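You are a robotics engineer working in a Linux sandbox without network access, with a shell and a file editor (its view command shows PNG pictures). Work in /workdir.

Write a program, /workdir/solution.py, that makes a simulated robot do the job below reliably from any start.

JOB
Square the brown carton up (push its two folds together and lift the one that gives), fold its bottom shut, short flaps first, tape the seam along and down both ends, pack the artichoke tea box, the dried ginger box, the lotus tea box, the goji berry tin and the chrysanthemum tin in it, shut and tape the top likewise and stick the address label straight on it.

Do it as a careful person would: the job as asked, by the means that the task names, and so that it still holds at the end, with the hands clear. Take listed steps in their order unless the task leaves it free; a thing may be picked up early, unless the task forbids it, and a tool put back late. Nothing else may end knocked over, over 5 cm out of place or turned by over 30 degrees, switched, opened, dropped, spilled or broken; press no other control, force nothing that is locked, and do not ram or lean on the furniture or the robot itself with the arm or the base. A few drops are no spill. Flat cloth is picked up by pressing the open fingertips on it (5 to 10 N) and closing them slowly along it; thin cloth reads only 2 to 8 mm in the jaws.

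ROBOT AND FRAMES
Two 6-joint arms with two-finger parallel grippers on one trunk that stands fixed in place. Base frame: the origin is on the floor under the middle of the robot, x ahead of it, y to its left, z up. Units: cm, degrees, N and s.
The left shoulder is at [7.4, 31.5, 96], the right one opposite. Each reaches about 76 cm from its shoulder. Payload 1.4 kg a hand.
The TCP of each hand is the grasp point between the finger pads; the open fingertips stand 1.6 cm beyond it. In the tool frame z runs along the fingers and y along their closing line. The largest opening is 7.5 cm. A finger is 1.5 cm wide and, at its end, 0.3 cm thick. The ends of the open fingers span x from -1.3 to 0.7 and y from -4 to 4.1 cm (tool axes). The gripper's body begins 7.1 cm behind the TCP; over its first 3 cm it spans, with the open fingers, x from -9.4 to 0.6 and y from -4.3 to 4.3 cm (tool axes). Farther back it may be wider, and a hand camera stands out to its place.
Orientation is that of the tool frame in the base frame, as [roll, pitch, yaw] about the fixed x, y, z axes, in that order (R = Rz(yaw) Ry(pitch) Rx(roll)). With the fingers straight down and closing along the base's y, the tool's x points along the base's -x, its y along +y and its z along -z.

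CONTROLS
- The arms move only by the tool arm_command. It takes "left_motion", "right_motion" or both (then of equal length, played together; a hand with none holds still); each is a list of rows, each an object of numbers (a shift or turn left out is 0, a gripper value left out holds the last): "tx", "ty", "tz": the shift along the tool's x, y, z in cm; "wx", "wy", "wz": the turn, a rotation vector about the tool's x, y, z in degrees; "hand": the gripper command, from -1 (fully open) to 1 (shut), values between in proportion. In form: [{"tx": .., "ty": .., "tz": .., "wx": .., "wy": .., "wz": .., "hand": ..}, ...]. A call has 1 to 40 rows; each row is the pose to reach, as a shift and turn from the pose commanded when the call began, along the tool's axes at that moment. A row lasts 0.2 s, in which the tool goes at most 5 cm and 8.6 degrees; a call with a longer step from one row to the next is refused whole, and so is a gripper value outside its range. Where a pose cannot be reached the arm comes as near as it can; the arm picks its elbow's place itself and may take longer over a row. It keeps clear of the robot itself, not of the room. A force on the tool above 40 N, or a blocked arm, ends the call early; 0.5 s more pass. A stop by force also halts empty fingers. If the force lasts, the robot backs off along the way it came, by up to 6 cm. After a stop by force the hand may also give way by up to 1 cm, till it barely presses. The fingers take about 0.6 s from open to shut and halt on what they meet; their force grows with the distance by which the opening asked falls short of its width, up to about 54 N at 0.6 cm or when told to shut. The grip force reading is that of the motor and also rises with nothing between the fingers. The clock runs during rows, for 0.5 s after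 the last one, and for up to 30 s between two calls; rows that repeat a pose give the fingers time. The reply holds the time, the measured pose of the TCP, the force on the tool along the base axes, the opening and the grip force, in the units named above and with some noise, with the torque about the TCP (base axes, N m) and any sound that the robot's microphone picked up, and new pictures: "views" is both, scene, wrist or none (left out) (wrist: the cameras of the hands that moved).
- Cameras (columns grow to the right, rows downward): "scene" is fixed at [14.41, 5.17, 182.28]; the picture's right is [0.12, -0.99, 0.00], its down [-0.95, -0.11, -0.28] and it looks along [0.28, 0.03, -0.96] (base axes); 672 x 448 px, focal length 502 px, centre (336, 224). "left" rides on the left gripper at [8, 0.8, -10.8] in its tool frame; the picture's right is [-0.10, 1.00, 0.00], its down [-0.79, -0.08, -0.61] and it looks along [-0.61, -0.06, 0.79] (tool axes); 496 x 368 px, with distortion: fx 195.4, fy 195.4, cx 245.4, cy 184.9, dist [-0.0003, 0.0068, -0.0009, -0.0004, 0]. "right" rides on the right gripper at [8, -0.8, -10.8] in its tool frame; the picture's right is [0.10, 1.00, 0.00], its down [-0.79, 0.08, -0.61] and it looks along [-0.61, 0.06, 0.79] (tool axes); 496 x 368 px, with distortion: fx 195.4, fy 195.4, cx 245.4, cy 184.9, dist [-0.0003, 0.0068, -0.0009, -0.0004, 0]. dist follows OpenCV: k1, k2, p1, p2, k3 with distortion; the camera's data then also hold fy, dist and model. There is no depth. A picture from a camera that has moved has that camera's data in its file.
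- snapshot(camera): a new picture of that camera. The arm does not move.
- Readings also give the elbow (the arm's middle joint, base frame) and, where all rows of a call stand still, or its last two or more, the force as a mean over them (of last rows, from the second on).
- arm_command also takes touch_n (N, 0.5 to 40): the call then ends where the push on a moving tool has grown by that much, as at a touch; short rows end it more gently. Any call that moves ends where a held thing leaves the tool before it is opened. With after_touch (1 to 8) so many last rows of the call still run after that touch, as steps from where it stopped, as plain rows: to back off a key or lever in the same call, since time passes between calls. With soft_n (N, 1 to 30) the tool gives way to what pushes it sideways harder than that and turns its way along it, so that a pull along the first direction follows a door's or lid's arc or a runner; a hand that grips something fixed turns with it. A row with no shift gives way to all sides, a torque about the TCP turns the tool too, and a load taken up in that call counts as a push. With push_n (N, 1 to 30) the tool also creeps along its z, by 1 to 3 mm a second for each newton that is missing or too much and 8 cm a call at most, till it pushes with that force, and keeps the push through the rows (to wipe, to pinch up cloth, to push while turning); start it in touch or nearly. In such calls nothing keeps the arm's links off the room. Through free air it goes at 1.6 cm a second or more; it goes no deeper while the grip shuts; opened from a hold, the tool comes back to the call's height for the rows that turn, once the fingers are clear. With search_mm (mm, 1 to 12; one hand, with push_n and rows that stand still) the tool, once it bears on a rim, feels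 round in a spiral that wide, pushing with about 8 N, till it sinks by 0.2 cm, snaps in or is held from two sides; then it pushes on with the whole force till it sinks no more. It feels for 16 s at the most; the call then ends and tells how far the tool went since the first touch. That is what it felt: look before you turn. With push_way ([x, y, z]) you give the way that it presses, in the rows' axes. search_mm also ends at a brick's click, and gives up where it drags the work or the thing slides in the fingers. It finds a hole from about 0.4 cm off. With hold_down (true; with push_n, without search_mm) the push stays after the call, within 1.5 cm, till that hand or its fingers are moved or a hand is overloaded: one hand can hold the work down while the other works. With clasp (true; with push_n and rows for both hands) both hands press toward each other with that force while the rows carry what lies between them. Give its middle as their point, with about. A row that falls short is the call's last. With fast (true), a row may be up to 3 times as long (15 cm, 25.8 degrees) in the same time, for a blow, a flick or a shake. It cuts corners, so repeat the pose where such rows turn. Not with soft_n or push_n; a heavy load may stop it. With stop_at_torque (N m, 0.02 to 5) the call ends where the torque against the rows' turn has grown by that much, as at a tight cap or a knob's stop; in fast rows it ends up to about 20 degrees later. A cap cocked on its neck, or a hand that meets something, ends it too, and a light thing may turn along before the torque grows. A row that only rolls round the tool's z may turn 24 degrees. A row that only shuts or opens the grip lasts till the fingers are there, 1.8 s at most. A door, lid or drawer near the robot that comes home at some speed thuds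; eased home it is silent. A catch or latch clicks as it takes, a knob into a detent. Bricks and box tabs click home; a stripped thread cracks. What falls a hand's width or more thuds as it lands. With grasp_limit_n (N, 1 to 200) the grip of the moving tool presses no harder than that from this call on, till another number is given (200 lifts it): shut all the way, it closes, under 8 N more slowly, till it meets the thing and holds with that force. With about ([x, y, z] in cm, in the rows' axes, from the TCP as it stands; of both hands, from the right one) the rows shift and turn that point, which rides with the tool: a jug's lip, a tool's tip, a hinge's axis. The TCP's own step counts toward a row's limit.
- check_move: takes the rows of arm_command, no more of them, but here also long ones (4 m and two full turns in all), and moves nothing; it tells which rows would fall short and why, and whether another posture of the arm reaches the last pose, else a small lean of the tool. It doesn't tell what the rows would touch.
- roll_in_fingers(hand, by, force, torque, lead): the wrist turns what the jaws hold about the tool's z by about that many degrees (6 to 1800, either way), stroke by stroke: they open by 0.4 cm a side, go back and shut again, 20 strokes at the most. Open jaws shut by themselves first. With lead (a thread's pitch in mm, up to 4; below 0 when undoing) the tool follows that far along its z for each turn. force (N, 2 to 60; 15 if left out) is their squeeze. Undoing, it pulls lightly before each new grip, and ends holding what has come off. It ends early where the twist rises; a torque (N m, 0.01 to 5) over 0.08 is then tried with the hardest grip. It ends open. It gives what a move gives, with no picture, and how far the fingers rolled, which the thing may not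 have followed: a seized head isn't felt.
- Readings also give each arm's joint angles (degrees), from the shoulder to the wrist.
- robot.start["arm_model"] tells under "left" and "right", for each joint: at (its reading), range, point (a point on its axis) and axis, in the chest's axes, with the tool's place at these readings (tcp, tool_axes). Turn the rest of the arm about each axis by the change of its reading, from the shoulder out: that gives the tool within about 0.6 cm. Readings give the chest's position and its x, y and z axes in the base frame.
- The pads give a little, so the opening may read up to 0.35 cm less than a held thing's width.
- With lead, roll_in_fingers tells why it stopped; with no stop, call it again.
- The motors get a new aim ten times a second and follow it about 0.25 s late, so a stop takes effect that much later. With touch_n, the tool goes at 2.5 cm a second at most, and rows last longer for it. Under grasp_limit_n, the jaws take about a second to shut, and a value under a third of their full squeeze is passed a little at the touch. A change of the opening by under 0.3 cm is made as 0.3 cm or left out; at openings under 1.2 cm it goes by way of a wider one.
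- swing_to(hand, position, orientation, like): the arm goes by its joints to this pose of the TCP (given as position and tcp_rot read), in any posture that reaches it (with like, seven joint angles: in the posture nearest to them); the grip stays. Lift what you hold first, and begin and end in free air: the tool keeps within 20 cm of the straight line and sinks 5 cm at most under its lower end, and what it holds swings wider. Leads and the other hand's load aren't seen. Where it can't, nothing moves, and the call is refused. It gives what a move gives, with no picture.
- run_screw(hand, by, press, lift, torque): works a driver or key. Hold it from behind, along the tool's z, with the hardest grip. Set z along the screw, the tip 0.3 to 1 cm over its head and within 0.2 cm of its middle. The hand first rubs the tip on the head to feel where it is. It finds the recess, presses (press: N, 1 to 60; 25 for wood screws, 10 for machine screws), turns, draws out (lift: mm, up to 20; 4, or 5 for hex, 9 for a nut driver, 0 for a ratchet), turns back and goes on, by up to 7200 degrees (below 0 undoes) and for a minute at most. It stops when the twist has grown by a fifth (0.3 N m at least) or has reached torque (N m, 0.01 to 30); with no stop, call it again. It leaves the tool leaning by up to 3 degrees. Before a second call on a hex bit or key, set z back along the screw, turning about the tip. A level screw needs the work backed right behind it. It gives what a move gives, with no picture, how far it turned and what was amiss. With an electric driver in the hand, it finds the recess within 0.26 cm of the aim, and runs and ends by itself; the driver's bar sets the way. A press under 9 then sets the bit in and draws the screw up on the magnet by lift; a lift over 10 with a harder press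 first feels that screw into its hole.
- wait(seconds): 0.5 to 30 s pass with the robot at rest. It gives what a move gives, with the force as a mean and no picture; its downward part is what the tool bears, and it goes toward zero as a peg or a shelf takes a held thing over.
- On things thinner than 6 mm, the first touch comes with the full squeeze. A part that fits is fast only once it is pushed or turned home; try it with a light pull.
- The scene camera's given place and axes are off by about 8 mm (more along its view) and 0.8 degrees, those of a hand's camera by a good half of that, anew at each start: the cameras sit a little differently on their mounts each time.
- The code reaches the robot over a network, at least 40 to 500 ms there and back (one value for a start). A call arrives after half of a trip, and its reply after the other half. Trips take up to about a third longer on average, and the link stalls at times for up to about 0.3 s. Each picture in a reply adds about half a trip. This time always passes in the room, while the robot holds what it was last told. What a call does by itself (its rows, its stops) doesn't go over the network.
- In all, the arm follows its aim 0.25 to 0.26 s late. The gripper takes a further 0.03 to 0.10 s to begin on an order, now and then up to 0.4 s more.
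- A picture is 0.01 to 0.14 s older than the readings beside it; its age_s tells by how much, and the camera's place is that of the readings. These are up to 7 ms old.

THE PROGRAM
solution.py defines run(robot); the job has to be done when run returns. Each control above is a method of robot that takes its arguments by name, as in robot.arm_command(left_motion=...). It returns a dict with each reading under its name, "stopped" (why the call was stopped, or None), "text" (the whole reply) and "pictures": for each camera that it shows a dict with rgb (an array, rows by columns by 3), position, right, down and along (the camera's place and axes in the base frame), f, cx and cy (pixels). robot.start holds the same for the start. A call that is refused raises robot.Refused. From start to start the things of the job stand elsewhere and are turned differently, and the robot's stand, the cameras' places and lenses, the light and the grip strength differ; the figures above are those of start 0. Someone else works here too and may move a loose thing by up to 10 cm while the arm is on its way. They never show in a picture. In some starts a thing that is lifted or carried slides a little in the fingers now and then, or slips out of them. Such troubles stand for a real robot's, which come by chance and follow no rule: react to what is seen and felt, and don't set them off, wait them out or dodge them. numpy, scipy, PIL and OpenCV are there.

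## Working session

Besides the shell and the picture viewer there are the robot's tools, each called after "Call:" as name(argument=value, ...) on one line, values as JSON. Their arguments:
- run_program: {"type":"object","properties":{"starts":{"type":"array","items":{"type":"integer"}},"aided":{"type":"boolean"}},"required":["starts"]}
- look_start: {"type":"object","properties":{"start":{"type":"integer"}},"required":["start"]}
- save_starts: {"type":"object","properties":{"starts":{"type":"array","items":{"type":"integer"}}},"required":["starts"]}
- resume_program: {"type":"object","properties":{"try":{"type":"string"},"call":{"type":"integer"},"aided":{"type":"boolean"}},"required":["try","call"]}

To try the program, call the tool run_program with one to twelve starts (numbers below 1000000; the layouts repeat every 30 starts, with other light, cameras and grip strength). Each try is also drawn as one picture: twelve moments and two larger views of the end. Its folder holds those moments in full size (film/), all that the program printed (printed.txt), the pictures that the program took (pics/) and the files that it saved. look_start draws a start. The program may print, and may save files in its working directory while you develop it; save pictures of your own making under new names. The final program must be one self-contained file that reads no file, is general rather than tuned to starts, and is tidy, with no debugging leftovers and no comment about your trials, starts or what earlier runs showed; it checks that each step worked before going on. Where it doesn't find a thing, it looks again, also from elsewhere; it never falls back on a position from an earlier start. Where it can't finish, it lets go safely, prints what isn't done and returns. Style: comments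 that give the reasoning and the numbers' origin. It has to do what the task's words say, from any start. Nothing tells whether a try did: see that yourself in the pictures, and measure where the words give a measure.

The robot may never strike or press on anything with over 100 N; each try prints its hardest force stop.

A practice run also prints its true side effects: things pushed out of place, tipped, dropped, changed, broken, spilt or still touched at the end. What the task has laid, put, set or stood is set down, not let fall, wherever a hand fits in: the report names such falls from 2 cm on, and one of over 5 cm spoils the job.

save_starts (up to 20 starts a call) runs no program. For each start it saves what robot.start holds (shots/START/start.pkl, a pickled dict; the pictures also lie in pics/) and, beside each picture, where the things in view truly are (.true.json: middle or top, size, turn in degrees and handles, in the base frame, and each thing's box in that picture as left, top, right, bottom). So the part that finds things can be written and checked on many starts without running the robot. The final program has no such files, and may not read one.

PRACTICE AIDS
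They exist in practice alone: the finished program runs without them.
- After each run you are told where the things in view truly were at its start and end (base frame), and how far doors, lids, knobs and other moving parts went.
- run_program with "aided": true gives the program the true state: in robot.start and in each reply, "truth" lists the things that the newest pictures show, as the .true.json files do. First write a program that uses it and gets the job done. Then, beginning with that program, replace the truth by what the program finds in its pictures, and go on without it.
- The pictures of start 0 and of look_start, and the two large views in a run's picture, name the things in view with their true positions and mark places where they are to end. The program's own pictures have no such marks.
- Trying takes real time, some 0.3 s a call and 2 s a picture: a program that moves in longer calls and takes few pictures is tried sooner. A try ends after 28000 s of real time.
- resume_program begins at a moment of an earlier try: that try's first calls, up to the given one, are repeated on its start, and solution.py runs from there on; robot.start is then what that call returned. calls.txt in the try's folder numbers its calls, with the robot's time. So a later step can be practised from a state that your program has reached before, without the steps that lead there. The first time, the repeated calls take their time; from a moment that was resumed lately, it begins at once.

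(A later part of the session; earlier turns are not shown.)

```bash
cd /workdir && cat fk.sh lg.sh && cat tmp/fake.py && cat src/b_arm.py && cat tmp/res.py
```

```text
#!/bin/bash
cd /workdir; (python3 tmp/fake.py $1 -v > tmp/f1.txt 2>&1 &  python3 tmp/fake.py $2 -v > tmp/f2.txt 2>&1; wait); cat tmp/f1.txt tmp/f2.txt | grep -E "^[0-9]+ t|Error|Trouble|line " | sed 's/fold_long_f/FL/g; s/put_in/PI/g; s/put_gun_bac/PG/g; s/push_folds/PF/g; s/ [A-Za-z]*:arms=[2-9][.0-9]*//g; s/ PI:l.\(10x10x6\|8x5x4\)=0[.0-9]*//g' | cut -c1-${3:-250}
#!/bin/bash
# lg.sh run from-regex to-regex [width]
sed -n "/$2/,/${3:-ZZZZ}/p" runs/$1/log.txt | grep -v 'moved (-\?0.[0-2] -\?0.[0-2] -\?0.[0-9])' | sed 's/ hand out of reach, approached as far as the arm can: row [0-9]*//; s/ C([^)]*)//; s/ t90//; s/ z86.6//; s/\([ (-]\)0\./\1./g; s/-\.0/0/g; s/ w\(1\.[01]\|\.27\|3.16\|2.18\)[0-9]*//g' | cut -c1-${4:-170}
"""offline stand-in: python tmp/fake.py STARTS [-v]: kinematics + clearance only"""
import sys,pickle,json,os,glob,importlib.util,numpy as np,re
d='/workdir/tmp/fk/%d'%os.getpid(); os.makedirs(d,exist_ok=True); os.chdir(d)
sp=importlib.util.spec_from_file_location('sol','/workdir/solution.py'); S=importlib.util.module_from_spec(sp); sp.loader.exec_module(S)
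from scipy.spatial.transform import Rotation
S.STIFFNESS=S.STIFFNESS*1e4
class Refused(Exception): pass
def truth(n):
    L=lambda k:{t['name']:t for f in sorted(glob.glob('/workdir/shots/%d/pics/000_*.true.json'%k)) for t in json.load(open(f))['things']}
    T,N=L(n),L(29); sh=np.round((np.array(T['lotus tea box']['centre'])-N['lotus tea box']['centre'])/5)*5 if n not in(2,24) else np.array([-5*(n==2),0,0])
    for k in('red tape gun','brown carton',*S.GOODS):
        if k not in T: T[k]=dict(N[k],centre=(N[k]['centre']+sh).tolist())
    T['back wall']=dict(name='back wall',now=178)
    return [t for k,t in T.items() if not k.startswith('brown carton ')]
class FakeEyes:
    def __init__(s,robot,arms,world):
        s.arms,s.world,s.seen=arms,world,{}; s.T={t['name']:t for t in robot.start['truth']}
        s.mount={h:arms.read[h].inv()@S.View(h,robot.start['pictures'][h]).read for h in S.SIDES}
    def survey(s):
        S.DEV['T']=dict(s.T); w=s.world; P=w.places
        for k in S.LOOSE: P[k]=S.thing_truth(k)
        P['address label']=S.Pose(P['address label'].p,S.turn(S.wrap(S.yaw_of(P['address label']),180)*S.Z)); P['label feeder']=P['address label']@S.FEEDER_PLACE
        P['table']=S.spot(*(np.round((P['tape gun'].p[:2]-[34.4,14.9])/5)*5+[29.9,47.5]),0); P['instruction board']=P['table']@S.Pose([37.8,-55.1,0])
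        w.carton=S.carton_truth(S.Carton(S.spot(42,-6,0))); S.DEV['T']={}; return []
    def look_at_carton(s,*a,**k): s.arms.robot.t+=2; return True
    look_at=look_at_held=look_at_carton
    def doubt(s,*a,**k): pass
    save=restore=doubt
    place=S.Eyes.place
    def shows(s,m,p,n): s.k=getattr(s,'k',0)+1; return np.ones(len(p))
S.Eyes=FakeEyes; S.show_look=S.film=lambda *a:None; S.pack_state=lambda j:None; S.ATTEMPTS=1
class Fake:
    Refused=Refused; FAKE=1
    def __init__(s,n):
        s.start=pickle.load(open('/workdir/shots/%d/start.pkl'%n,'rb')); s.start['truth']=truth(n)
        s.K={h:S.Chain(s.start,h) for h in S.SIDES}; s.T={h:s.K[h].pose(np.array(s.start[h+'_joint angles'])[S.JOINTS]) for h in S.SIDES}; s.w={h:7.5 for h in S.SIDES}; s.t=0
        s.T={h:S.Pose(s.start[h+'_position'],Rotation.from_euler('xyz',s.start[h+'_tcp_rot'],degrees=True).as_matrix()) for h in S.SIDES}
    def reply(s,text='',stopped=None):
        r=dict(s.start,text=text,stopped=stopped,clock=s.t); r.pop('truth')
        for h in S.SIDES:
            T=s.T[h]; r[h+'_position']=T.p.tolist(); r[h+'_tcp_rot']=Rotation.from_matrix(T.R).as_euler('xyz',degrees=True).tolist(); r[h+'_joint angles']=np.insert(s.K[h].solve([T])[0],2,0).tolist(); r[h+'_width']=s.w[h]
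        return r
    def snapshot(s,camera): s.t+=.2; return s.reply()
    def wait(s,seconds): s.t+=seconds; return s.reply()
    def swing_to(s,**k): return s.reply()
    def arm_command(s,left_motion=None,right_motion=None,**kw):
        M={h:m for h,m in(('left',left_motion),('right',right_motion)) if m}; n=len(next(iter(M.values()))); W={}; B={}; w=s.job.world
        f=sys._getframe(); names=[]
        while f: names.append((f.f_code.co_name,f.f_lineno,f.f_locals)); f=f.f_back
        top=[x for x in names if x[2].get('self') is s.job][0]; travel=any(x[0]=='travel' for x in names)
        for h in S.SIDES:
            P=[s.T[h]@S.Pose([r['tx'],r['ty'],r['tz']],S.turn([r['wx'],r['wy'],r['wz']])) for r in M[h]] if h in M else [s.T[h]]*n
            for a,b in zip([s.T[h]]+P,P):
                dd,an=a.gap(b)
                if dd>5 or an>8.6: raise Refused('long row %s %.1f %.1f'%(h,dd,an))
            s.T[h]=P[-1]
            if h in M and 'hand' in M[h][-1]:
                s.w[h]=(1-M[h][-1]['hand'])*3.75
                if s.w[h]==0 and not travel: s.w[h]={'stand_up':.3,'pinch':.3,'take_gun':2.2,'put_in':top[2].get('width'),'take_label':.02}.get(top[0],0)
            Q=s.K[h].solve(P); B[h]=s.K[h].body(Q,np.vstack([S.hand_balls(s.w[h]),s.job.arms.held[h]]))
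            if h not in M: continue
            m=np.minimum(Q-s.K[h].low,s.K[h].high-Q).min(0); W['%s j%d'%(h[0],m.argmin()+1)]=(m.min(),4)
            near=[] if travel else {'put_in':[top[2].get('name')],'put_back':[top[2].get('name')],'take_gun':['tape gun'],'take_label':['address label','label feeder'],'label':['address label']}.get(top[0],[])
            for b in w.room(without=near): W['%s %s'%(h[0],'x'.join('%.0f'%v for v in b.half*2))]=min(W.get('%s %s'%(h[0],'x'.join('%.0f'%v for v in b.half*2)),(99,0)),(b.gap(B[h][:,4:]).min(),.5))
            if w.carton:
                W[h[0]+' table']=(w.table().gap(B[h][:,4:]).min(),1 if travel else -1.6)
                if travel: W[h[0]+' carton']=(min(b.gap(B[h][:,4:]).min() for b in w.carton.plates().values()),1)
        W['arms']=(S.gap_between(B['left'],B['right']).min(),3)
        s.t+=.2*n+.8; bad=' '.join('%s=%.1f'%(k,v) for k,(v,lim) in W.items() if v<lim)
        return s.reply('CLEAR %s:%d%s '%(top[0],top[1],'T'*travel)+bad if bad else '')
if __name__=='__main__':
    for n in eval('[%s]'%sys.argv[1]) if ':' not in sys.argv[1] else range(*map(int,sys.argv[1].split(':'))):
        f=Fake(n); S._LOG.seek(0); S._LOG.truncate(); S.DEV.update(n=0,T={})
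        try: S.run(f)
        finally:
            L=open('log.txt').read().split('\n'); worst={}
            if '-v' in sys.argv: print('\n'.join(l for l in L if re.search('CLEAR|place|==|route|grasp|TROUBLE',l)))
            for a in L:
                m=re.search(r'CLEAR (\w+):\d+(T?) (.*)',a)
                for k,v in re.findall(r'([a-z]+ ?[\w]*)=(-?[\d.]+)',m[3]) if m else []: key=m[1][:11]+m[2]+':'+k.replace(' ','.'); worst[key]=min(worst.get(key,99),float(v))
            print(n,'t%.0f'%f.t,'E',*[l.split('ease ')[1] for l in L if l.startswith('place')],'G',*[l.split('ease ')[1] for l in L if l.startswith('grasp')],*['%s=%.1f'%k for k in worst.items()],flush=True)


# ---------------------------------------------------------------- the arms' shape and reach

JOINTS = [0, 1, 3, 4, 5, 6]  # the third of the seven readings belongs to no joint
SQUARE = vec(0, 0, 90, 0, 90, 0)  # the posture with the upper arm upright and the rest pointing ahead
WRIST = vec(-4.45, 0, -16.7)  # where the last two axes cross, in the tool frame (arm model)


def beads(a, b, radius, count):
    """Balls (x, y, z, radius) in a row."""
    return np.c_[np.linspace(a, b, count), np.full(count, radius)]


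def hand_balls(opening):
    """The gripper in its tool frame: two wedge-shaped fingers, the body and the camera on its stalk."""
    balls = [beads((8, 0, -10.8), (9, 0, -12.2), 2, 2), beads((1, 0, -13), (6, 0, -13), 1, 3)]
    for s in (1, -1):
        y = s * opening / 2
        balls += [beads((-0.3, y, 1.1), (-0.3, y + s, -6), 0.8, 5), beads((-1.6, y, -0.8), (-7.6, y + s, -6), 0.8, 5),
                  beads((-8.2, 3.4 * s, -7.8), (-0.7, 3.3 * s, -8.3), 1.6, 4), [(-7.9, 3.4 * s, -7.6, 2.2)]]
    return np.vstack(balls)


class Chain:
    """Kinematics of one arm, from the robot's own arm model. Joint angles come in rows."""

    def __init__(self, start, side):
        model, chest = start['arm_model'][side], np.array(start['chest position'])
        self.zero = np.array(model['at'])[JOINTS]
        self.low, self.high = np.array(model['range'])[JOINTS].T
        self.points = np.array(model['point'])[JOINTS] + chest
        self.axes = np.array([unit(model['axis'][j]) for j in JOINTS])
        self.tcp = Pose(np.array(model['tcp']) + chest, nearest_rotation(np.array(model['tool_axes']).T))
        self.points, self.axes, self.tcp, self.zero = *self.links(SQUARE), self.pose(SQUARE), SQUARE
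        _, shoulder, elbow, bend, _, _ = self.points
        wrist = self.tcp @ WRIST
        self.upper, self.fore, self.stub = norm(elbow - shoulder), norm(bend - elbow), norm(wrist - bend)
        self.straight = math.degrees(math.asin((bend - elbow)[2] / self.fore))
        self.low[2] = self.straight + 10  # the elbow keeps some bend, so that it can still give
        # The links as the scene camera shows them, by the joint that each one follows.
        self.balls = {1: beads(shoulder + 9 * Z, elbow, 4.5, 4),
                      2: beads(elbow + [3, 0, 5], bend, 4, 6),
                      3: beads(wrist + 6 * Z, wrist, 3.6, 2),
                      4: beads(wrist + 3 * X, wrist + 6 * X, 3.4, 2)}

    def frames(self, Q):
        """For each joint, how its link has turned and shifted from the square posture."""
        angles = np.radians(np.atleast_2d(Q) - self.zero)[:, :, None, None]
        R, t, frames = np.eye(3), np.zeros(3), []
        for j, (point, axis) in enumerate(zip(self.points, self.axes)):
            K = np.cross(np.eye(3), axis)
            own = np.eye(3) + np.sin(angles[:, j]) * K + (1 - np.cos(angles[:, j])) * (K @ K)
            t, R = t + (R @ (point - own @ point)[..., None])[..., 0], R @ own
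            frames.append((R, t))
        return frames

    def links(self, q):
        frames = self.frames(q)
        return (np.array([R[0] @ point + t[0] for (R, t), point in zip(frames, self.points)]),
                np.array([R[0] @ axis for (R, _), axis in zip(frames, self.axes)]))

    def poses(self, Q):
        return [Pose(t, R) @ self.tcp for R, t in zip(*self.frames(Q)[-1])]

    def pose(self, q):
        return self.poses(q)[0]

    def solve(self, poses):
        """Joint angles for poses, elbow up. A pose too far away gets a straight elbow."""
        R, wrist = np.array([p.R for p in poses]), np.array([p @ WRIST for p in poses]) - self.points[0]
        base = np.arctan2(wrist[:, 1], wrist[:, 0])
        out = np.c_[np.cos(base), np.sin(base), 0 * base]
        along = R[:, :, 2]
        pitch = np.arctan2(-along[:, 2], (along * out).sum(1))
        sway = np.arcsin(np.clip((along * np.cross(Z, out)).sum(1), -1, 1))
        under = -np.sin(pitch)[:, None] * out - np.cos(pitch)[:, None] * Z
        roll = np.arctan2((np.cross(R[:, :, 0], under) * along).sum(1), (R[:, :, 0] * under).sum(1))
        shoulder = self.points[1] - self.points[0]
        r = np.hypot(*wrist.T[:2]) - shoulder[0] - self.stub * np.cos(pitch)
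        z = wrist[:, 2] - shoulder[2] + self.stub * np.sin(pitch)
        bend = np.arccos(np.clip((r * r + z * z - self.upper ** 2 - self.fore ** 2) / (2 * self.upper * self.fore), -1, 1))
        lean = np.arctan2(r, z) - np.arctan2(self.fore * np.sin(bend), self.upper + self.fore * np.cos(bend))
        elbow = bend + math.radians(self.straight)
        sense = np.sign(self.axes[0, 2])  # the two arms count these three joints as mirror images
        return np.degrees(np.c_[sense * base, lean, elbow, pitch - lean - elbow + np.pi / 2, np.pi / 2 - sense * sway, -sense * roll])

    def margin(self, Q):
        """Degrees left to the nearest joint limit."""
        return np.minimum(Q - self.low, self.high - Q).min(-1)

    def body(self, Q, hand):
        """The arm's balls and those given in the tool frame, as (postures, balls, 4)."""
        frames = self.frames(Q)
        parts = [*self.balls.items(), (5, np.c_[self.tcp @ hand[:, :3], hand[:, 3]])]
        centres = np.concatenate([b[:, :3] @ frames[j][0].transpose(0, 2, 1) + frames[j][1][:, None] for j, b in parts], 1)
        radii = np.concatenate([b[:, 3] for _, b in parts])
        return np.dstack([centres, np.broadcast_to(radii, centres.shape[:2])])


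class Block:
    """A box to keep clear of: its middle's pose and its size."""

    def __init__(self, pose, size):
        self.pose, self.half = pose, np.asarray(size, float) / 2

    def gap(self, balls):
        d = abs(self.pose.inv() @ balls[..., :3]) - self.half
        return (np.linalg.norm(np.maximum(d, 0), axis=-1) + np.minimum(d.max(-1), 0) - balls[..., 3]).min(-1)


def gap_between(a, b):
    """The least gap between two sets of balls, posture by posture."""
    squares = (a[..., :3] ** 2).sum(-1)[:, :, None] + (b[..., :3] ** 2).sum(-1)[:, None] - 2 * a[..., :3] @ b[..., :3].transpose(0, 2, 1)
    return (np.sqrt(np.maximum(squares, 0)) - a[:, :, None, 3] - b[:, None, :, 3]).min((1, 2))
"""res.py RUN:STEP ... -> tmp/r.py with the states; prints the calls to resume from"""
import sys,json
R=[]
for a in sys.argv[1:]:
    run,step=a.split(':'); f='/workdir/runs/%s/state.jsonl'%run
    import os
    d=[d for d in map(json.loads,open(f if os.path.exists(f) else '/workdir/runs/%s/dat.jsonl'%run)) if d.get('step')==int(step)][-1]
    R.append(dict(d,run=run)); print(run,d['name'],'call',d['state']['n'])
open('/workdir/tmp/r.py','w').write('\nRESUME = json.loads(%r)\n'%json.dumps(R))
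```

```bash
cd /workdir && cat src/e_fit.py
```

```text
# ---------------------------------------------------------------- finding things, and the arms' own errors

CAMERAS = ('scene', *SIDES)
GOODS_COLOURS = dict(zip(GOODS, ('green', 'orange', 'pink', 'red', 'yellow')))
SHAPES = {
    'table': [Part(prism(TABLE_OUTLINE, -2.9, 0), Pose(), 'wood'), Part(cuboid(16, 18, 6), Pose([51, -14, 3]), None)],  # with the ornament on it
    'instruction board': [Part(cuboid(*BOARD), BOARD_LEAN, 'white')],
    'tape gun': [Part(cylinder(3.8, -0.05, 0.05), Pose([-10.55, 5.85, 2.45]), 'red'), Part(cylinder(5.33, -2.4, 2.4), Pose([-10.55, 5.85, 0]), 'orange'),
                 Part(cuboid(12.9, 2, 2.85), Pose([-23, 3.1, 0]), 'red'), Part(cuboid(6.8, 4.4, 5.4), Pose([-2.1, 0.9, 0]), None)],
    'label feeder': [Part(cuboid(*FEEDER), Pose(), 'dark')],
    'address label': [Part(cuboid(*LABEL), Pose(), 'white')],
    **{name: [Part(cuboid(*BOX) if size is BOX else cylinder(TIN[0] / 2, -2, 2), Pose(), GOODS_COLOURS[name])] for name, size in GOODS.items()}}
# The pointed end of a finger, from its inner face, and the rest of the hand, which hides what lies behind it.
FINGER = [(1.55, 0.6, -0.55, 0.26), (-0.7, 0.6, -2.25, 0.67), (-3.2, 0.6, -4, 1.64)]  # sections: z, x of the front and the rear, thickness
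FINGERS = [(sign, Solid(np.array([corner for z, front, rear, thick in piece for corner in ((front, 0, z), (rear, 0, z), (front, sign * thick, z))])))
           for sign in (1, -1) for piece in zip(FINGER, FINGER[1:])]
PALM = Part(cuboid(10.2, 11.5, 14), Pose([-4.3, 0, -10.1]), None)


TINS = [name for name, size in GOODS.items() if size is TIN]
# Each thing's height over the table, and the turns to try in a search.
LOOSE = {'tape gun': (GUN_HALF, np.arange(-180, 180, 8)), 'address label': (LABEL_TOP - TABLE, np.arange(-84, 85, 12)),
         **{name: (BOARD_TOP - TABLE + 2, np.zeros(1) if name in TINS else np.arange(-90, 90, 15)) for name in GOODS}}
SLIDE = vec(0.5, 0.1, 0.5, 1, 3, 1)  # how a thing may sit in the fingers: their pads fix three of its six freedoms


def moved(pose, by):
    """A pose shifted (cm) and turned about its own origin (degrees)."""
    return Pose(pose.p + by[:3], turn(by[3:6]) @ pose.R)


def on_table(shift, yaw, lift=0):
    """A doubt of a thing that stands on something."""
    return vec(shift, shift, lift, 0, 0, yaw)


def carton_doubt(shift, yaw, shear=0.5, flaps=0):
    return np.r_[on_table(shift, yaw), shear, np.broadcast_to(flaps, 4)]


class Eyes:
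    """Fits the outlines of known shapes to the pictures. One Kalman filter estimates all at once: the things'
    places, how each camera sits on its mount, and what the joints' readings are off by. A hand's camera
    sees its own fingers, so it ties the true fingertips to the things."""

    def __init__(self, robot, arms, world):
        self.robot, self.arms, self.world = robot, arms, world
        self.casts = {}
        self.mount = {s: arms.read[s].inv() @ View(s, robot.start['pictures'][s]).read for s in SIDES}
        self.skew = {name: np.zeros(6) for name in CAMERAS}
        self.slots, self.cov = {}, np.zeros((0, 0))
        self.views, self.seen, self.postures, self.left_out = [], {}, {}, set()
        self.doubt('scene', (0.8, 0.8, 1.6, 0.8, 0.8, 0.8))
        for side in SIDES:
            self.doubt(side, (0.4, 0.4, 0.9, 0.5, 0.5, 0.5))
            self.doubt(side + ' arm', (1.5, 1.5, 1.8, 2.2, 2, 1.8))
        # The fingers start wide open, which tells how far away the camera sits.
        self.fit([View(s, robot.start['pictures'][s]) for s in SIDES], (14, 6, 4))

    # ------------------------------------------------------------ what is estimated

    def doubt(self, name, sigma, anew=False):
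        """Add to the uncertainty of something, or start it anew."""
        if name not in self.slots:
            self.slots[name] = len(self.cov) + np.arange(len(sigma))
            self.cov = np.pad(self.cov, (0, len(sigma)))
        slot = self.slots[name]
        if anew:
            self.cov[slot], self.cov[:, slot] = 0, 0
        self.cov[slot, slot] += np.square(sigma)

    def nudge(self, name, by):
        if name in CAMERAS:
            self.skew[name] = self.skew[name] + by
        elif name.endswith(' arm'):
            self.arms.fault[name[:-4]] = self.arms.fault[name[:-4]] + by
        elif name == 'carton':  # as any thing, and then its shear and its upper flaps
            carton = self.world.carton
            carton.place = moved(carton.place, by)
            floor, carton.shear = carton.floor, carton.shear + by[6]
            carton.place = floor @ Pose(-WIDE / 2 * cos(carton.shear) * Y)
            for wall, angle in zip(OUT, by[7:]):
                carton.flaps['upper', wall] += angle
        elif name in self.world.holder:
            self.world.places[name] = moved(Pose(), by) @ self.world.places[name]
        elif name in self.world.places:
            self.world.places[name] = moved(self.world.places[name], by)

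    def parts(self, name):
        world = self.world
        if name == 'carton':
            plates = world.carton.plates() if world.carton else {}
            return [Part(cuboid(*2 * plate.half), plate.pose, 'card', name) for key, plate in plates.items() if key not in self.left_out]
        if name in SIDES:
            place, half = self.arms.pose(name), self.arms.width(name) / 2
            shapes = [Part(solid, Pose(sign * half * Y), 'finger') for sign, solid in FINGERS] + [PALM]
        else:
            place, shapes = self.place(name), SHAPES[name]
        return [Part(part.solid, place @ part.pose, part.material, name) for part in shapes]

    def camera(self, view):
        nominal = view.read if view.name == 'scene' else self.arms.pose(view.name) @ self.mount[view.name]
        return nominal @ moved(Pose(), self.skew[view.name])

    def everything(self, view):
        """Only a hand's own camera is near enough to make out its fingers."""
        return [part for name in ['carton', *self.world.places] + [view.name] * (view.name in SIDES) for part in self.parts(name)]

    # ------------------------------------------------------------ fitting

    def take(self, *cameras):
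        arms, self.views = self.arms, []
        for name in cameras:
            reply = self.robot.snapshot(camera=name)
            trace(self.arms, 'snapshot', reply); dump(pic=name, n=DEV['n'], tag='', expect=expected(self.world))  #D
            view = View(name, reply['pictures'][name])
            if name in SIDES:  # the arm may have crept since its last reading
                arms.read[name] = view.read @ self.mount[name].inv()
            if name not in self.casts:
                self.casts[name] = view.colour_cast()
            view.cast = self.casts[name]
            self.hide_arms(view)
            self.views.append(view)
        return self.views

    def hide_arms(self, view):
        arms, camera = self.arms, self.camera(view)
        balls = np.vstack([arms.chain[s].body(arms.chain[s].solve([arms.pose(s)]), hand_balls(arms.width(s)))[0] for s in SIDES if s != view.name])
        view.hide(camera, balls, [part for s in SIDES for part in self.parts(s)])

    def rates(self, view):
        """How fast each part moves past the camera with each number of the filter, as a twist about the base's origin."""
        def frames(name):
            owners = {name, name[:-4], *(held for held, side in self.world.holder.items() if name == side + ' arm')}
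            return [self.camera(view)] + [part.pose for owner in present if owner in owners for part in self.parts(owner)], owners

        parts = self.everything(view)
        present, rates = list(dict.fromkeys(part.owner for part in parts)), np.zeros((len(parts), 6, len(self.cov)))
        for name, slot in self.slots.items():
            before, owners = frames(name)
            for k in np.flatnonzero(self.cov[slot, slot]):
                step = 0.01 * np.eye(len(slot))[k]
                self.nudge(name, step)
                after, _ = frames(name)
                self.nudge(name, -step)
                spins = np.array([b.R @ a.R.T for a, b in zip(before, after)])[:, [2, 0, 1], [1, 2, 0]]
                twists = np.c_[[b.p - a.p for a, b in zip(before, after)] - np.cross(spins, [a.p for a in before]), spins] / 0.01
                rates[[part.owner in owners for part in parts], :, slot[k]] = twists[1:]
                rates[:, :, slot[k]] -= twists[0]
        return rates

    def measure(self, view, rates, reach):
        """For each point of the outlines: how it moves with the filter's numbers, the edges near it, and how much it counts."""
        self.hide_arms(view)
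        parts = self.everything(view)
        outline = Outline(view, self.camera(view), parts)
        lever = np.c_[outline.outward, np.cross(outline.points, outline.outward)] * outline.scale[:, None]
        noise = np.hypot(0.7, 0.1 * outline.scale)  # pixels: the picture's, and a millimetre of the shapes'
        worth = 1 / (2 + np.bincount(outline.part)[outline.part] / 12)  # the points of one part err alike
        owners = np.array([part.owner for part in parts])[outline.part]
        return (np.einsum('ni,nij->nj', lever, rates[outline.part]), *outline.match(view, reach), noise, worth, owners, outline.inner)

    def fit(self, views, reaches=(26, 9, 4)):
        """Each point takes the edge that suits best, first loosely and then ever more strictly."""
        rates, total = [self.rates(view) for view in views], np.zeros(len(self.cov))
        for reach in reaches:
            slopes, offsets, strengths, noise, worth, owners, inner = map(
                np.concatenate, zip(*[self.measure(view, rate, reach) for view, rate in zip(views, rates)]))
            spread = np.minimum(((slopes @ self.cov) * slopes).sum(1), (reach / 2.2) ** 2)
            step = np.zeros(len(total))
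            for loose in (1, 1, 0.6, 0.35, 0.2, 0.1, 0.05, 0, 0):
                variance = noise ** 2 + loose * spread
                chances = strengths * np.exp(-(offsets - (slopes @ step)[:, None]) ** 2 / (3 * variance[:, None]))
                shares = chances / (0.12 + chances.sum(1, keepdims=True)) * (worth / variance)[:, None]
                gain = np.linalg.solve(np.eye(len(total)) + self.cov @ (slopes.T * shares.sum(1) @ slopes), self.cov)
                step = gain @ (slopes.T @ ((shares * offsets).sum(1) + shares.sum(1) * (slopes @ total))) - total
            total += step
            for name, slot in self.slots.items():
                self.nudge(name, step[slot])
        self.cov = (gain + gain.T) / 2
        found, counts = np.minimum(chances.max(1) / 0.35, 1), np.where(inner, 0.3, 1)
        self.seen = {name: (found @ (counts * (owners == name)), counts[owners == name].sum()) for name in set(owners)}

    def fit_all(self, views):
        """The scene camera goes first: it errs least, and brings the hands' cameras within reach of the right edges."""
        self.fit([view for view in views if view.name == 'scene'] or views, (26, 8))
        self.fit(views)

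    def quality(self, name):
        """The share of a thing's outline that the last fit found, marked down where little of it is in view."""
        found, points = self.seen.get(name, (0, 0))
        return found / (points + 4)

    def evidence(self, name):
        found, points = self.seen.get(name, (0, 0))
        return found - 0.35 * points

    def search(self, views, name, shifts, changes):
        """Move a thing to where its material lies within its outline and not beyond. Tries each change at each shift."""
        anchor, best = self.parts(name)[0].pose.p, (-np.inf, None)
        for change in changes:
            self.nudge(name, change)
            parts = self.parts(name)
            ways = shifts + (anchor - parts[0].pose.p) * (name != 'carton' and name not in self.world.holder)
            scores, count = np.zeros(len(ways)), 1
            for view in views:
                camera = self.camera(view)
                outline = Outline(view, camera, parts, everywhere=True)
                outer = np.flatnonzero(~outline.inner)
                outer = outer[::len(outer) // 50 + 1]
                for material in set(outline.material[outer]):
                    pick = outer[outline.material[outer] == material]
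                    within, beyond = (view.project(camera, ways[:, None] + outline.points[pick] + gap * outline.outward[pick]) for gap in (-0.8, 0.8))
                    clear = view.inside(within) & view.inside(beyond) & view.free(within) & view.free(beyond)
                    scores += ((sample(view.map(material), within) ** 2 - sample(view.map(material), beyond) ** 2) * clear).sum(1)
                count += len(outer)
            self.nudge(name, -change)
            if scores.max() / count > best[0]:
                best = scores.max() / count, change + np.pad(ways[scores.argmax()], (0, len(change) - 3))
        self.nudge(name, best[1])

    def sweep(self, views, name, angles, within=200):
        """Search the table for a thing, wherever its material shows and no other thing accounts for that."""
        part = self.parts(name)[0]
        others = [other for other in self.everything(views[0]) if other.owner not in (name, 'label feeder', 'carton') and other.material != 'wood']
        points = self.world.places['table'] @ (grid(32, 54) + [30, -52, part.pose.p[2] - TABLE])
        shows = np.zeros(len(points), bool)
        for view in views:
            camera = self.camera(view)
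            pixels = view.project(camera, points)
            like = sample(view.map(part.material), pixels.reshape(65, -1, 2))
            shows |= ((cv2.dilate(like, np.ones((3, 3))).ravel() > 0.7) & view.inside(pixels) & view.free(pixels)
                      & np.isinf(entries(others, camera.p, points).min(1)))
        for block in self.world.room(without=(name, 'label feeder')):
            shows &= block.gap(np.c_[points, np.full(len(points), 2)][:, None]) > 0
        shifts, size = points[shows] - part.pose.p, len(self.slots[name])
        self.search(views, name, np.vstack([0 * X, shifts[np.linalg.norm(shifts, axis=1) < within]]), turns(angles, size))
        self.search(views, name, grid(1.5, 1.5, 0.5), turns((-6, -3, 0, 3, 6), size))

    def save(self):
        return copy.deepcopy((self.world.carton, self.world.places, self.skew, self.arms.fault, self.slots, self.cov, self.seen))

    def restore(self, state):
        self.world.carton, self.world.places, self.skew, self.arms.fault, self.slots, self.cov, self.seen = copy.deepcopy(state)

    # ------------------------------------------------------------ looking

    def survey(self):
        """Find everything: the big things from above, which sets the hands' cameras right, and then the small
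        ones in all pictures, since the arms hide some from above. Gives the names of those not found."""
        world, views = self.world, self.take(*CAMERAS)
        world.carton, world.places = None, {'table': spot(28, 50, 0)}
        self.doubt('table', on_table(2, 1.5), anew=True)
        self.search(views[:1], 'table', grid(16, 16), turns((0,)))
        middle = world.places['table'] @ Pose([25, -52, 0])
        world.places['instruction board'] = middle @ Pose(13 * X)
        self.doubt('instruction board', on_table(1.5, 4), anew=True)
        self.search(views[:1], 'instruction board', grid(12, 12), turns(range(-16, 17, 4)))
        world.carton = Carton(middle @ Pose(-9 * X))
        self.doubt('carton', carton_doubt(1.5, 5), anew=True)
        self.sweep(views[:1], 'carton', range(-48, 49, 6))
        self.fit(views[:1])
        self.fit(views[1:])
        for name, (height, _) in LOOSE.items():
            world.places[name] = middle + height * Z
            self.find(views, name)
        self.fit(views, (12, 6, 4))
        return [name for name in ('table', 'carton', *LOOSE) if not self.sure(name)]

    def find(self, views, name, within=200):
        self.doubt(name, on_table(1.2, 8 * (name not in TINS), 0.3 * (name in GOODS)), anew=True)
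        self.sweep(views, name, LOOSE[name][1] - (wrap(yaw_of(self.world.places[name]), 180) if name == 'address label' else 0), within)
        if name == 'address label':
            self.world.places['label feeder'] = self.world.places[name] @ FEEDER_PLACE
            self.doubt('label feeder', on_table(1.2, 5), anew=True)

    def sure(self, name):
        """Well matched, and by edges that fix its turn (the gun's round roll alone does not)."""
        yaw = self.slots[name][5]
        return self.quality(name) > 0.42 and self.cov[yaw, yaw] < (5 if name in GOODS else 2) ** 2

    def place(self, name):
        place, holder = self.world.places[name], self.world.holder.get(name)
        return self.arms.pose(holder) @ place if holder else place

    def look(self, name, cameras, searches, enough, refine=None):
        """Fit everything from where it is believed to be. Unless the thing then matches well enough,
        start again after each search, and keep the best."""
        views = self.take(*cameras)
        for side in SIDES:  # the joints' errors change with the posture, by up to 0.6 degrees
            posture = np.array(self.arms.reply[side + '_joint angles'])
            self.doubt(side + ' arm', np.full(6, min(0.6, 0.1 + norm(posture - self.postures.get(side, posture)) / 150)))
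            self.postures[side] = posture
        before, results = self.save(), []
        for search in (None, *searches):
            if search:
                self.restore(before)
                search(views)
            self.fit_all(views)
            if refine:
                refine(views)
            results.append((self.evidence(name), len(results), self.save()))
            if self.quality(name) > enough:
                break
        self.restore(max(results)[2])
        DEV['second'] = '%d/%d' % (max(results)[1], len(results))  #D
        return self.sure(name)

    def look_at(self, name, *cameras, within=15):
        """Someone may have moved it by 10 cm."""
        self.doubt(name, on_table(0.5, 4 * (name not in TINS)))
        return self.look(name, cameras, [lambda views: self.find(views, name, within)], 0.8)

    def look_at_held(self, name, *cameras):
        slides = np.array([(x, 0, z, 0, angle, 0) for x in range(-3, 4) for z in (-1, 0, 1) for angle in range(-24, 25, 8)], float)
        self.doubt(name, SLIDE, anew=True)
        return self.look(name, cameras, [lambda views: self.search(views, name, np.zeros((1, 3)), slides)], 0.6)

    def look_at_carton(self, *cameras, others=(), scan=()):
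        """others: the other states that it may be in. scan: the flaps that may stand at any angle."""
        def search(guess, views):
            self.world.carton = guess.copy()
            self.search(views, 'carton', grid(11, 11), turns(range(-30, 31, 5), 11))

        def walls_first(views):
            self.left_out = {('upper', wall) for wall in scan}
            self.fit_all(views)
            self.scan_flaps(scan, views)

        carton = self.world.carton
        self.doubt('carton', carton_doubt(1, 4, 0.5 if carton.taped else 3, [4 * (carton.flaps['upper', wall] != 90) for wall in OUT]), anew=True)
        searches = [walls_first] * bool(scan) + [functools.partial(search, guess) for guess in (carton.copy(), *others)]
        return self.look('carton', cameras or CAMERAS, searches, 0.6, scan and functools.partial(self.scan_flaps, scan))

    def scan_flaps(self, walls, views):
        def score(wall, angle):
            flaps['upper', wall], total = angle, 0
            for view in views:
                outline = Outline(view, self.camera(view), self.parts('carton'))
                offsets, strengths = outline.match(view, 6)
                total += (np.minimum((strengths * np.exp(-(offsets / 3.5) ** 2)).max(1) / 0.35, 1) - 0.45) @ np.where(outline.inner, 0.3, 1)
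            return total

        flaps, changed = self.world.carton.flaps, np.zeros(4)
        for wall in walls:
            was = flaps['upper', wall]
            self.left_out.discard(('upper', wall))
            flaps['upper', wall] = max((was, *range(-16, 90, 8)), key=lambda angle: score(wall, angle) + 4 * (angle == was))
            changed[list(OUT).index(wall)] = flaps['upper', wall] != was
        if changed.any():
            self.doubt('carton', carton_doubt(0.3, 1, 0, 5 * changed))
            self.fit(views, (8, 4))

    def shows(self, material, points, normal):
        """How much points on a surface look like a material in the last pictures; NaN where none shows them well."""
        like = np.full(len(points), np.nan)
        for view in self.views:
            camera = self.camera(view)
            pixels, rays = view.project(camera, points), camera.p - points
            shown = (view.inside(pixels) & view.free(pixels) & (rays @ normal > 0.25 * np.linalg.norm(rays, axis=1))
                     & (entries(self.everything(view), camera.p, points + 0.3 * normal).min(1) > 1))
            like = np.fmax(like, np.where(shown, sample(view.map(material), pixels[None])[0], np.nan))
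        return like


def grid(span_x, span_y, step=1.0):
    return np.array([(x, y, 0) for x in np.arange(-span_x, span_x + 0.01, step) for y in np.arange(-span_y, span_y + 0.01, step)])


def turns(angles, size=6):
    return np.outer(angles, np.eye(size)[5])
```

```bash
cd /workdir && cat src/e_see.py
```

```text
# ---------------------------------------------------------------- pictures

# Colours as (log red/green, log green/blue) after white balance, and how far they scatter.
WOOD = vec(0.30, 0.37)
COLOURS = dict(green=((-0.36, 0.36), 0.22), pink=((0.36, -0.14), 0.16), red=((1.05, 0.12), (0.5, 0.25)),
               yellow=((0.1, 1.15), (0.12, 0.45)), orange=((0.55, 0.95), (0.22, 0.33)))


def soft(v):
    """A smooth step from 0 to 1 about v = 0."""
    return 0.5 + 0.5 * np.tanh(v)


class View:
    """One picture with, for each material, how much each pixel looks like it."""

    def __init__(self, name, picture, cast=(0, 0)):
        self.read = Pose(picture['position'], nearest_rotation(np.column_stack([picture[k] for k in ('right', 'down', 'along')])))
        self.f, self.centre = picture['f'], vec(picture['cx'], picture['cy'])
        self.dist = picture.get('dist', np.zeros(5))
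        self.rgb = cv2.GaussianBlur(picture['rgb'].astype(np.float32), (0, 0), 0.7) + 6
        log = np.log(cv2.GaussianBlur(self.rgb, (0, 0), 0.8))
        self.light = log.mean(2) - np.percentile(log.mean(2), 97)
        self.chroma = log[..., :2] - log[..., 1:]
        self.name, self.cast, self.maps = name, cast, {}
        self.hidden = np.zeros((math.ceil(log.shape[0] / 6), math.ceil(log.shape[1] / 6)), bool)  # by the arms, in cells of 6 pixels

    def project(self, camera, points):
        """Pixels of points; those behind the camera or far outside the picture go to (-99, -99)."""
        local = camera.inv() @ points
        ahead = local[..., 2:] > 0.55 * np.linalg.norm(local[..., :2], axis=-1, keepdims=True) + 0.5
        flat = local[..., :2] / np.where(ahead, local[..., 2:], 1e3)
        r2 = (flat ** 2).sum(-1, keepdims=True)
        k1, k2, p1, p2, k3 = self.dist
        flat = flat * (1 + r2 * (k1 + r2 * (k2 + r2 * k3)) + 2 * flat @ [[p2], [p1]]) + r2 * vec(p2, p1)
        return np.where(ahead, flat * self.f + self.centre, -99)

    def inside(self, pixels, margin=3):
        return ((pixels > margin) & (pixels < vec(*self.light.shape[::-1]) - 1 - margin)).all(-1)

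    def hide(self, camera, balls, parts):
        rows, columns = np.indices(self.hidden.shape) * 6 + 2.5
        flat = (np.c_[columns.ravel(), rows.ravel()] - self.centre) / self.f
        points = camera @ np.c_[flat * (1 - self.dist[1] * (flat ** 2).sum(1, keepdims=True) ** 2), np.ones(len(flat))]
        hidden = behind_balls(balls, camera.p, points) | np.isfinite(entries(parts, camera.p, points).min(1))
        self.hidden = cv2.dilate(hidden.reshape(self.hidden.shape).astype(np.uint8), np.ones((3, 3))) > 0

    def free(self, pixels):
        cells = np.clip(pixels // 6, 0, np.array(self.hidden.shape[::-1]) - 1).astype(int)
        return ~self.hidden[cells[..., 1], cells[..., 0]]

    def colour_cast(self):
        """From the table, which is most of the brown in front of the robot, and the least yellow of it."""
        pixels = self.project(self.read, np.array([[(x, y, TABLE) for x in range(32, 80)] for y in range(-40, 40)]))
        chroma = sample(self.chroma, pixels)[self.inside(pixels) & (sample(self.light, pixels) > -2)]
        chroma = chroma[np.linalg.norm(chroma - WOOD, axis=1) < 0.2]
        yellowness = chroma[:, 1] - chroma[:, 0]
        return np.median(chroma[yellowness <= np.percentile(yellowness, 70)], 0) - WOOD

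    def map(self, material):
        if material not in self.maps:
            chroma, lit = self.chroma - self.cast, soft((self.light + 2.5) / 0.25)
            if material in ('card', 'wood'):
                yellower = cv2.GaussianBlur(chroma[..., 1] - chroma[..., 0], (0, 0), 1) - (WOOD[1] - WOOD[0])
                like = soft((0.13 - abs(yellower - 0.04)) / 0.03) * soft((chroma.sum(2) - 0.38) / 0.06) * lit
                if material == 'card':  # it is yellower than the table by 0.07, but less so in the light that the table throws back
                    like *= 0.45 + 0.55 * soft((yellower - 0.03) / 0.025)
            elif material == 'white':
                like = soft((0.19 - np.linalg.norm(chroma, axis=2)) / 0.05) * soft((self.light + 0.55) / 0.2)
            elif material in ('dark', 'finger'):
                like = np.maximum(soft((0.42 - np.linalg.norm(chroma, axis=2)) / 0.12) * soft((-0.9 - self.light) / 0.3), 1 - lit)
            else:
                middle, spread = COLOURS[material]
                like = soft((1.15 - np.linalg.norm((chroma - middle) / spread, axis=2)) / 0.3) * lit
            self.maps[material] = like.astype(np.float32)
        return self.maps[material]


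def sample(image, pixels):
    """The picture's values at a table of pixels."""
    if not pixels.size:
        return np.zeros(pixels.shape[:2] + image.shape[2:])
    return cv2.remap(image, pixels.astype(np.float32), None, cv2.INTER_LINEAR, borderMode=cv2.BORDER_REPLICATE)


class Solid:
    """A convex body in its own axes: the planes of its faces, and its edges with the faces that meet in them."""

    def __init__(self, corners):
        hull = ConvexHull(corners)
        self.planes = np.unique(hull.equations.round(4) + 0.0, axis=0)
        pairs = [(i, k, j) for i, around in enumerate(hull.neighbors) for k, j in enumerate(around)
                 if i < j and hull.equations[i, :3] @ hull.equations[j, :3] < 0.9999]
        self.ends = hull.points[[np.delete(hull.simplices[i], k) for i, k, _ in pairs]]
        self.faces = hull.equations[[[i, j] for i, _, j in pairs]]


@functools.lru_cache(None)
def cuboid(*size):
    return Solid(np.array(list(itertools.product(*[(-s / 2, s / 2) for s in size]))))


def prism(outline, low, high):
    return Solid(np.array([(x, y, z) for x, y in outline for z in (low, high)]))


def cylinder(radius, low, high):
    return prism([(1.006 * radius * cos(a), 1.006 * radius * sin(a)) for a in range(0, 360, 15)], low, high)


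# A solid at a pose. One without a material only hides what lies behind it.
Part = collections.namedtuple('Part', 'solid pose material owner', defaults=[None])


def entries(parts, eye, points):
    """Where the rays from the eye through the points enter each part, as a share of the way (inf: never)."""
    normals = np.vstack([part.solid.planes[:, :3] @ part.pose.R.T for part in parts])
    heights = np.concatenate([part.solid.planes @ np.r_[part.pose.inv() @ eye, 1] for part in parts])
    first = np.cumsum([0] + [len(part.solid.planes) for part in parts[:-1]])
    rates = (points - eye) @ normals.T + 1e-12
    shares = -heights / rates
    enter = np.maximum.reduceat(np.where(rates < 0, shares, -np.inf), first, 1)
    leave = np.minimum.reduceat(np.where(rates > 0, shares, np.inf), first, 1)
    return np.where((enter < leave) & (enter > 0), enter, np.inf)


def behind_balls(balls, eye, points):
    rays, centres = points - eye, balls[:, :3] - eye
    along = rays / np.linalg.norm(rays, axis=1, keepdims=True) @ centres.T
    return (((centres ** 2).sum(1) - along ** 2 < balls[:, 3] ** 2) & (along > 0)).any(1)


class Outline:
    """Points on the parts' visible contours in one view, about every 6 pixels."""

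    def __init__(self, view, camera, parts, everywhere=False):
        eye, rows = camera.p, []
        for k, part in enumerate(parts):
            facing = part.solid.faces @ np.r_[part.pose.inv() @ eye, 1] > 0
            contour = (facing[:, 0] != facing[:, 1]) & bool(part.material)
            ends = part.pose @ part.solid.ends[contour]
            rows.append(np.c_[ends.reshape(-1, 6), part.solid.faces[contour, :, :3].sum(1) @ part.pose.R.T, np.full(len(ends), k)])
        rows = np.vstack(rows)
        counts = np.ceil(np.linalg.norm(rows[:, 3:6] - rows[:, :3], axis=1) / 0.35).astype(int)
        shares = np.concatenate([(np.arange(n) + 0.5) / n for n in counts])[:, None]
        rows = np.repeat(rows, counts, 0)
        points = rows[:, :3] + shares * (rows[:, 3:6] - rows[:, :3])
        pixels = view.project(camera, points)
        steps = np.linalg.norm(view.project(camera, points + (rows[:, 3:6] - rows[:, :3]) / np.repeat(counts, counts)[:, None]) - pixels, axis=1)
        keep = view.inside(pixels) & (np.diff(np.cumsum(np.minimum(steps, 6)) // 6, prepend=0) > 0)
        rows, points, pixels = rows[keep], points[keep], pixels[keep]
        outward = np.cross(rows[:, 3:6] - rows[:, :3], points - eye)
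        outward *= (np.sign((outward * rows[:, 6:9]).sum(1)) / np.linalg.norm(outward, axis=1))[:, None]
        normals = (outward @ camera.R)[:, :2]
        scale = view.f / (camera.inv() @ points)[:, 2] / np.linalg.norm(normals, axis=1)  # pixels per cm
        own = rows[:, 9].astype(int)
        behind = entries(parts, eye, points + outward * (2.5 / scale)[:, None])
        keep = (behind.min(1) > 1 - 0.6 / np.linalg.norm(points - eye, axis=1)) & (entries(parts, eye, points + 0.02 * outward).min(1) > 0.995)
        materials = np.array([str(part.material) for part in parts])
        inner = np.isfinite(behind.min(1)) & (materials[behind.argmin(1)] == materials[own])  # the same material lies behind
        keep &= np.where(materials[own] == 'finger', ~inner, view.free(pixels) | everywhere)
        self.part, self.points, self.pixels, self.outward, self.scale = own[keep], points[keep], pixels[keep], outward[keep], scale[keep]
        self.normals = (normals / np.linalg.norm(normals, axis=1, keepdims=True))[keep]
        self.material, self.inner = materials[self.part], inner[keep]

    def match(self, view, reach):
        """The four best edges in the picture across each point: their offsets in pixels, and strengths from 0 to 1."""
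        steps = np.arange(-reach - 4, reach + 5)
        lines = self.pixels[:, None] + steps[:, None] * self.normals[:, None]
        aside = 1.5 * self.normals[:, None, ::-1] * [1, -1]
        colour = sum(sample(view.rgb, lines + k * aside) for k in (-1, 0, 1))
        change = (colour[:, 5:-3] - colour[:, 3:-5]) / (colour[:, 5:-3] + colour[:, 3:-5] + 60)
        contrast = np.sqrt(change.mean(2) ** 2 + 12 * change.var(2))
        slope = np.linalg.norm(colour[:, 5:-3] - colour[:, 3:-5], axis=2) * np.sqrt(contrast / (abs(change.mean(2)) + 0.3 * contrast + 1e-6))
        like = np.zeros(lines.shape[:2])
        for material in set(self.material):
            like[self.material == material] = sample(view.map(material), lines[self.material == material])
        within, beyond = (like[:, :-8] + like[:, 1:-7] + like[:, 2:-6]) / 3, (like[:, 6:-2] + like[:, 7:-1] + like[:, 8:]) / 3
        strength = contrast ** 2 / (contrast ** 2 + 0.04 ** 2) * np.where(self.inner[:, None], 0.6 * np.maximum(within, beyond), within * (1 - 0.8 * beyond))
        before, here, after = slope[:, :-2], slope[:, 1:-1], slope[:, 2:]
        free = view.inside(lines[:, 5:-5], 1) & (view.free(lines[:, 5:-5]) | (self.material == 'finger')[:, None])
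        strength = strength[:, 1:-1] * ((here >= before) & (here > after) & free)
        offsets = steps[5:-5] + 0.5 * (before - after) / np.minimum(before + after - 2 * here, -1e-6)
        best = np.argsort(-strength, 1)[:, :4]
        return np.clip(np.take_along_axis(offsets, best, 1), -reach, reach), np.take_along_axis(strength, best, 1)
```

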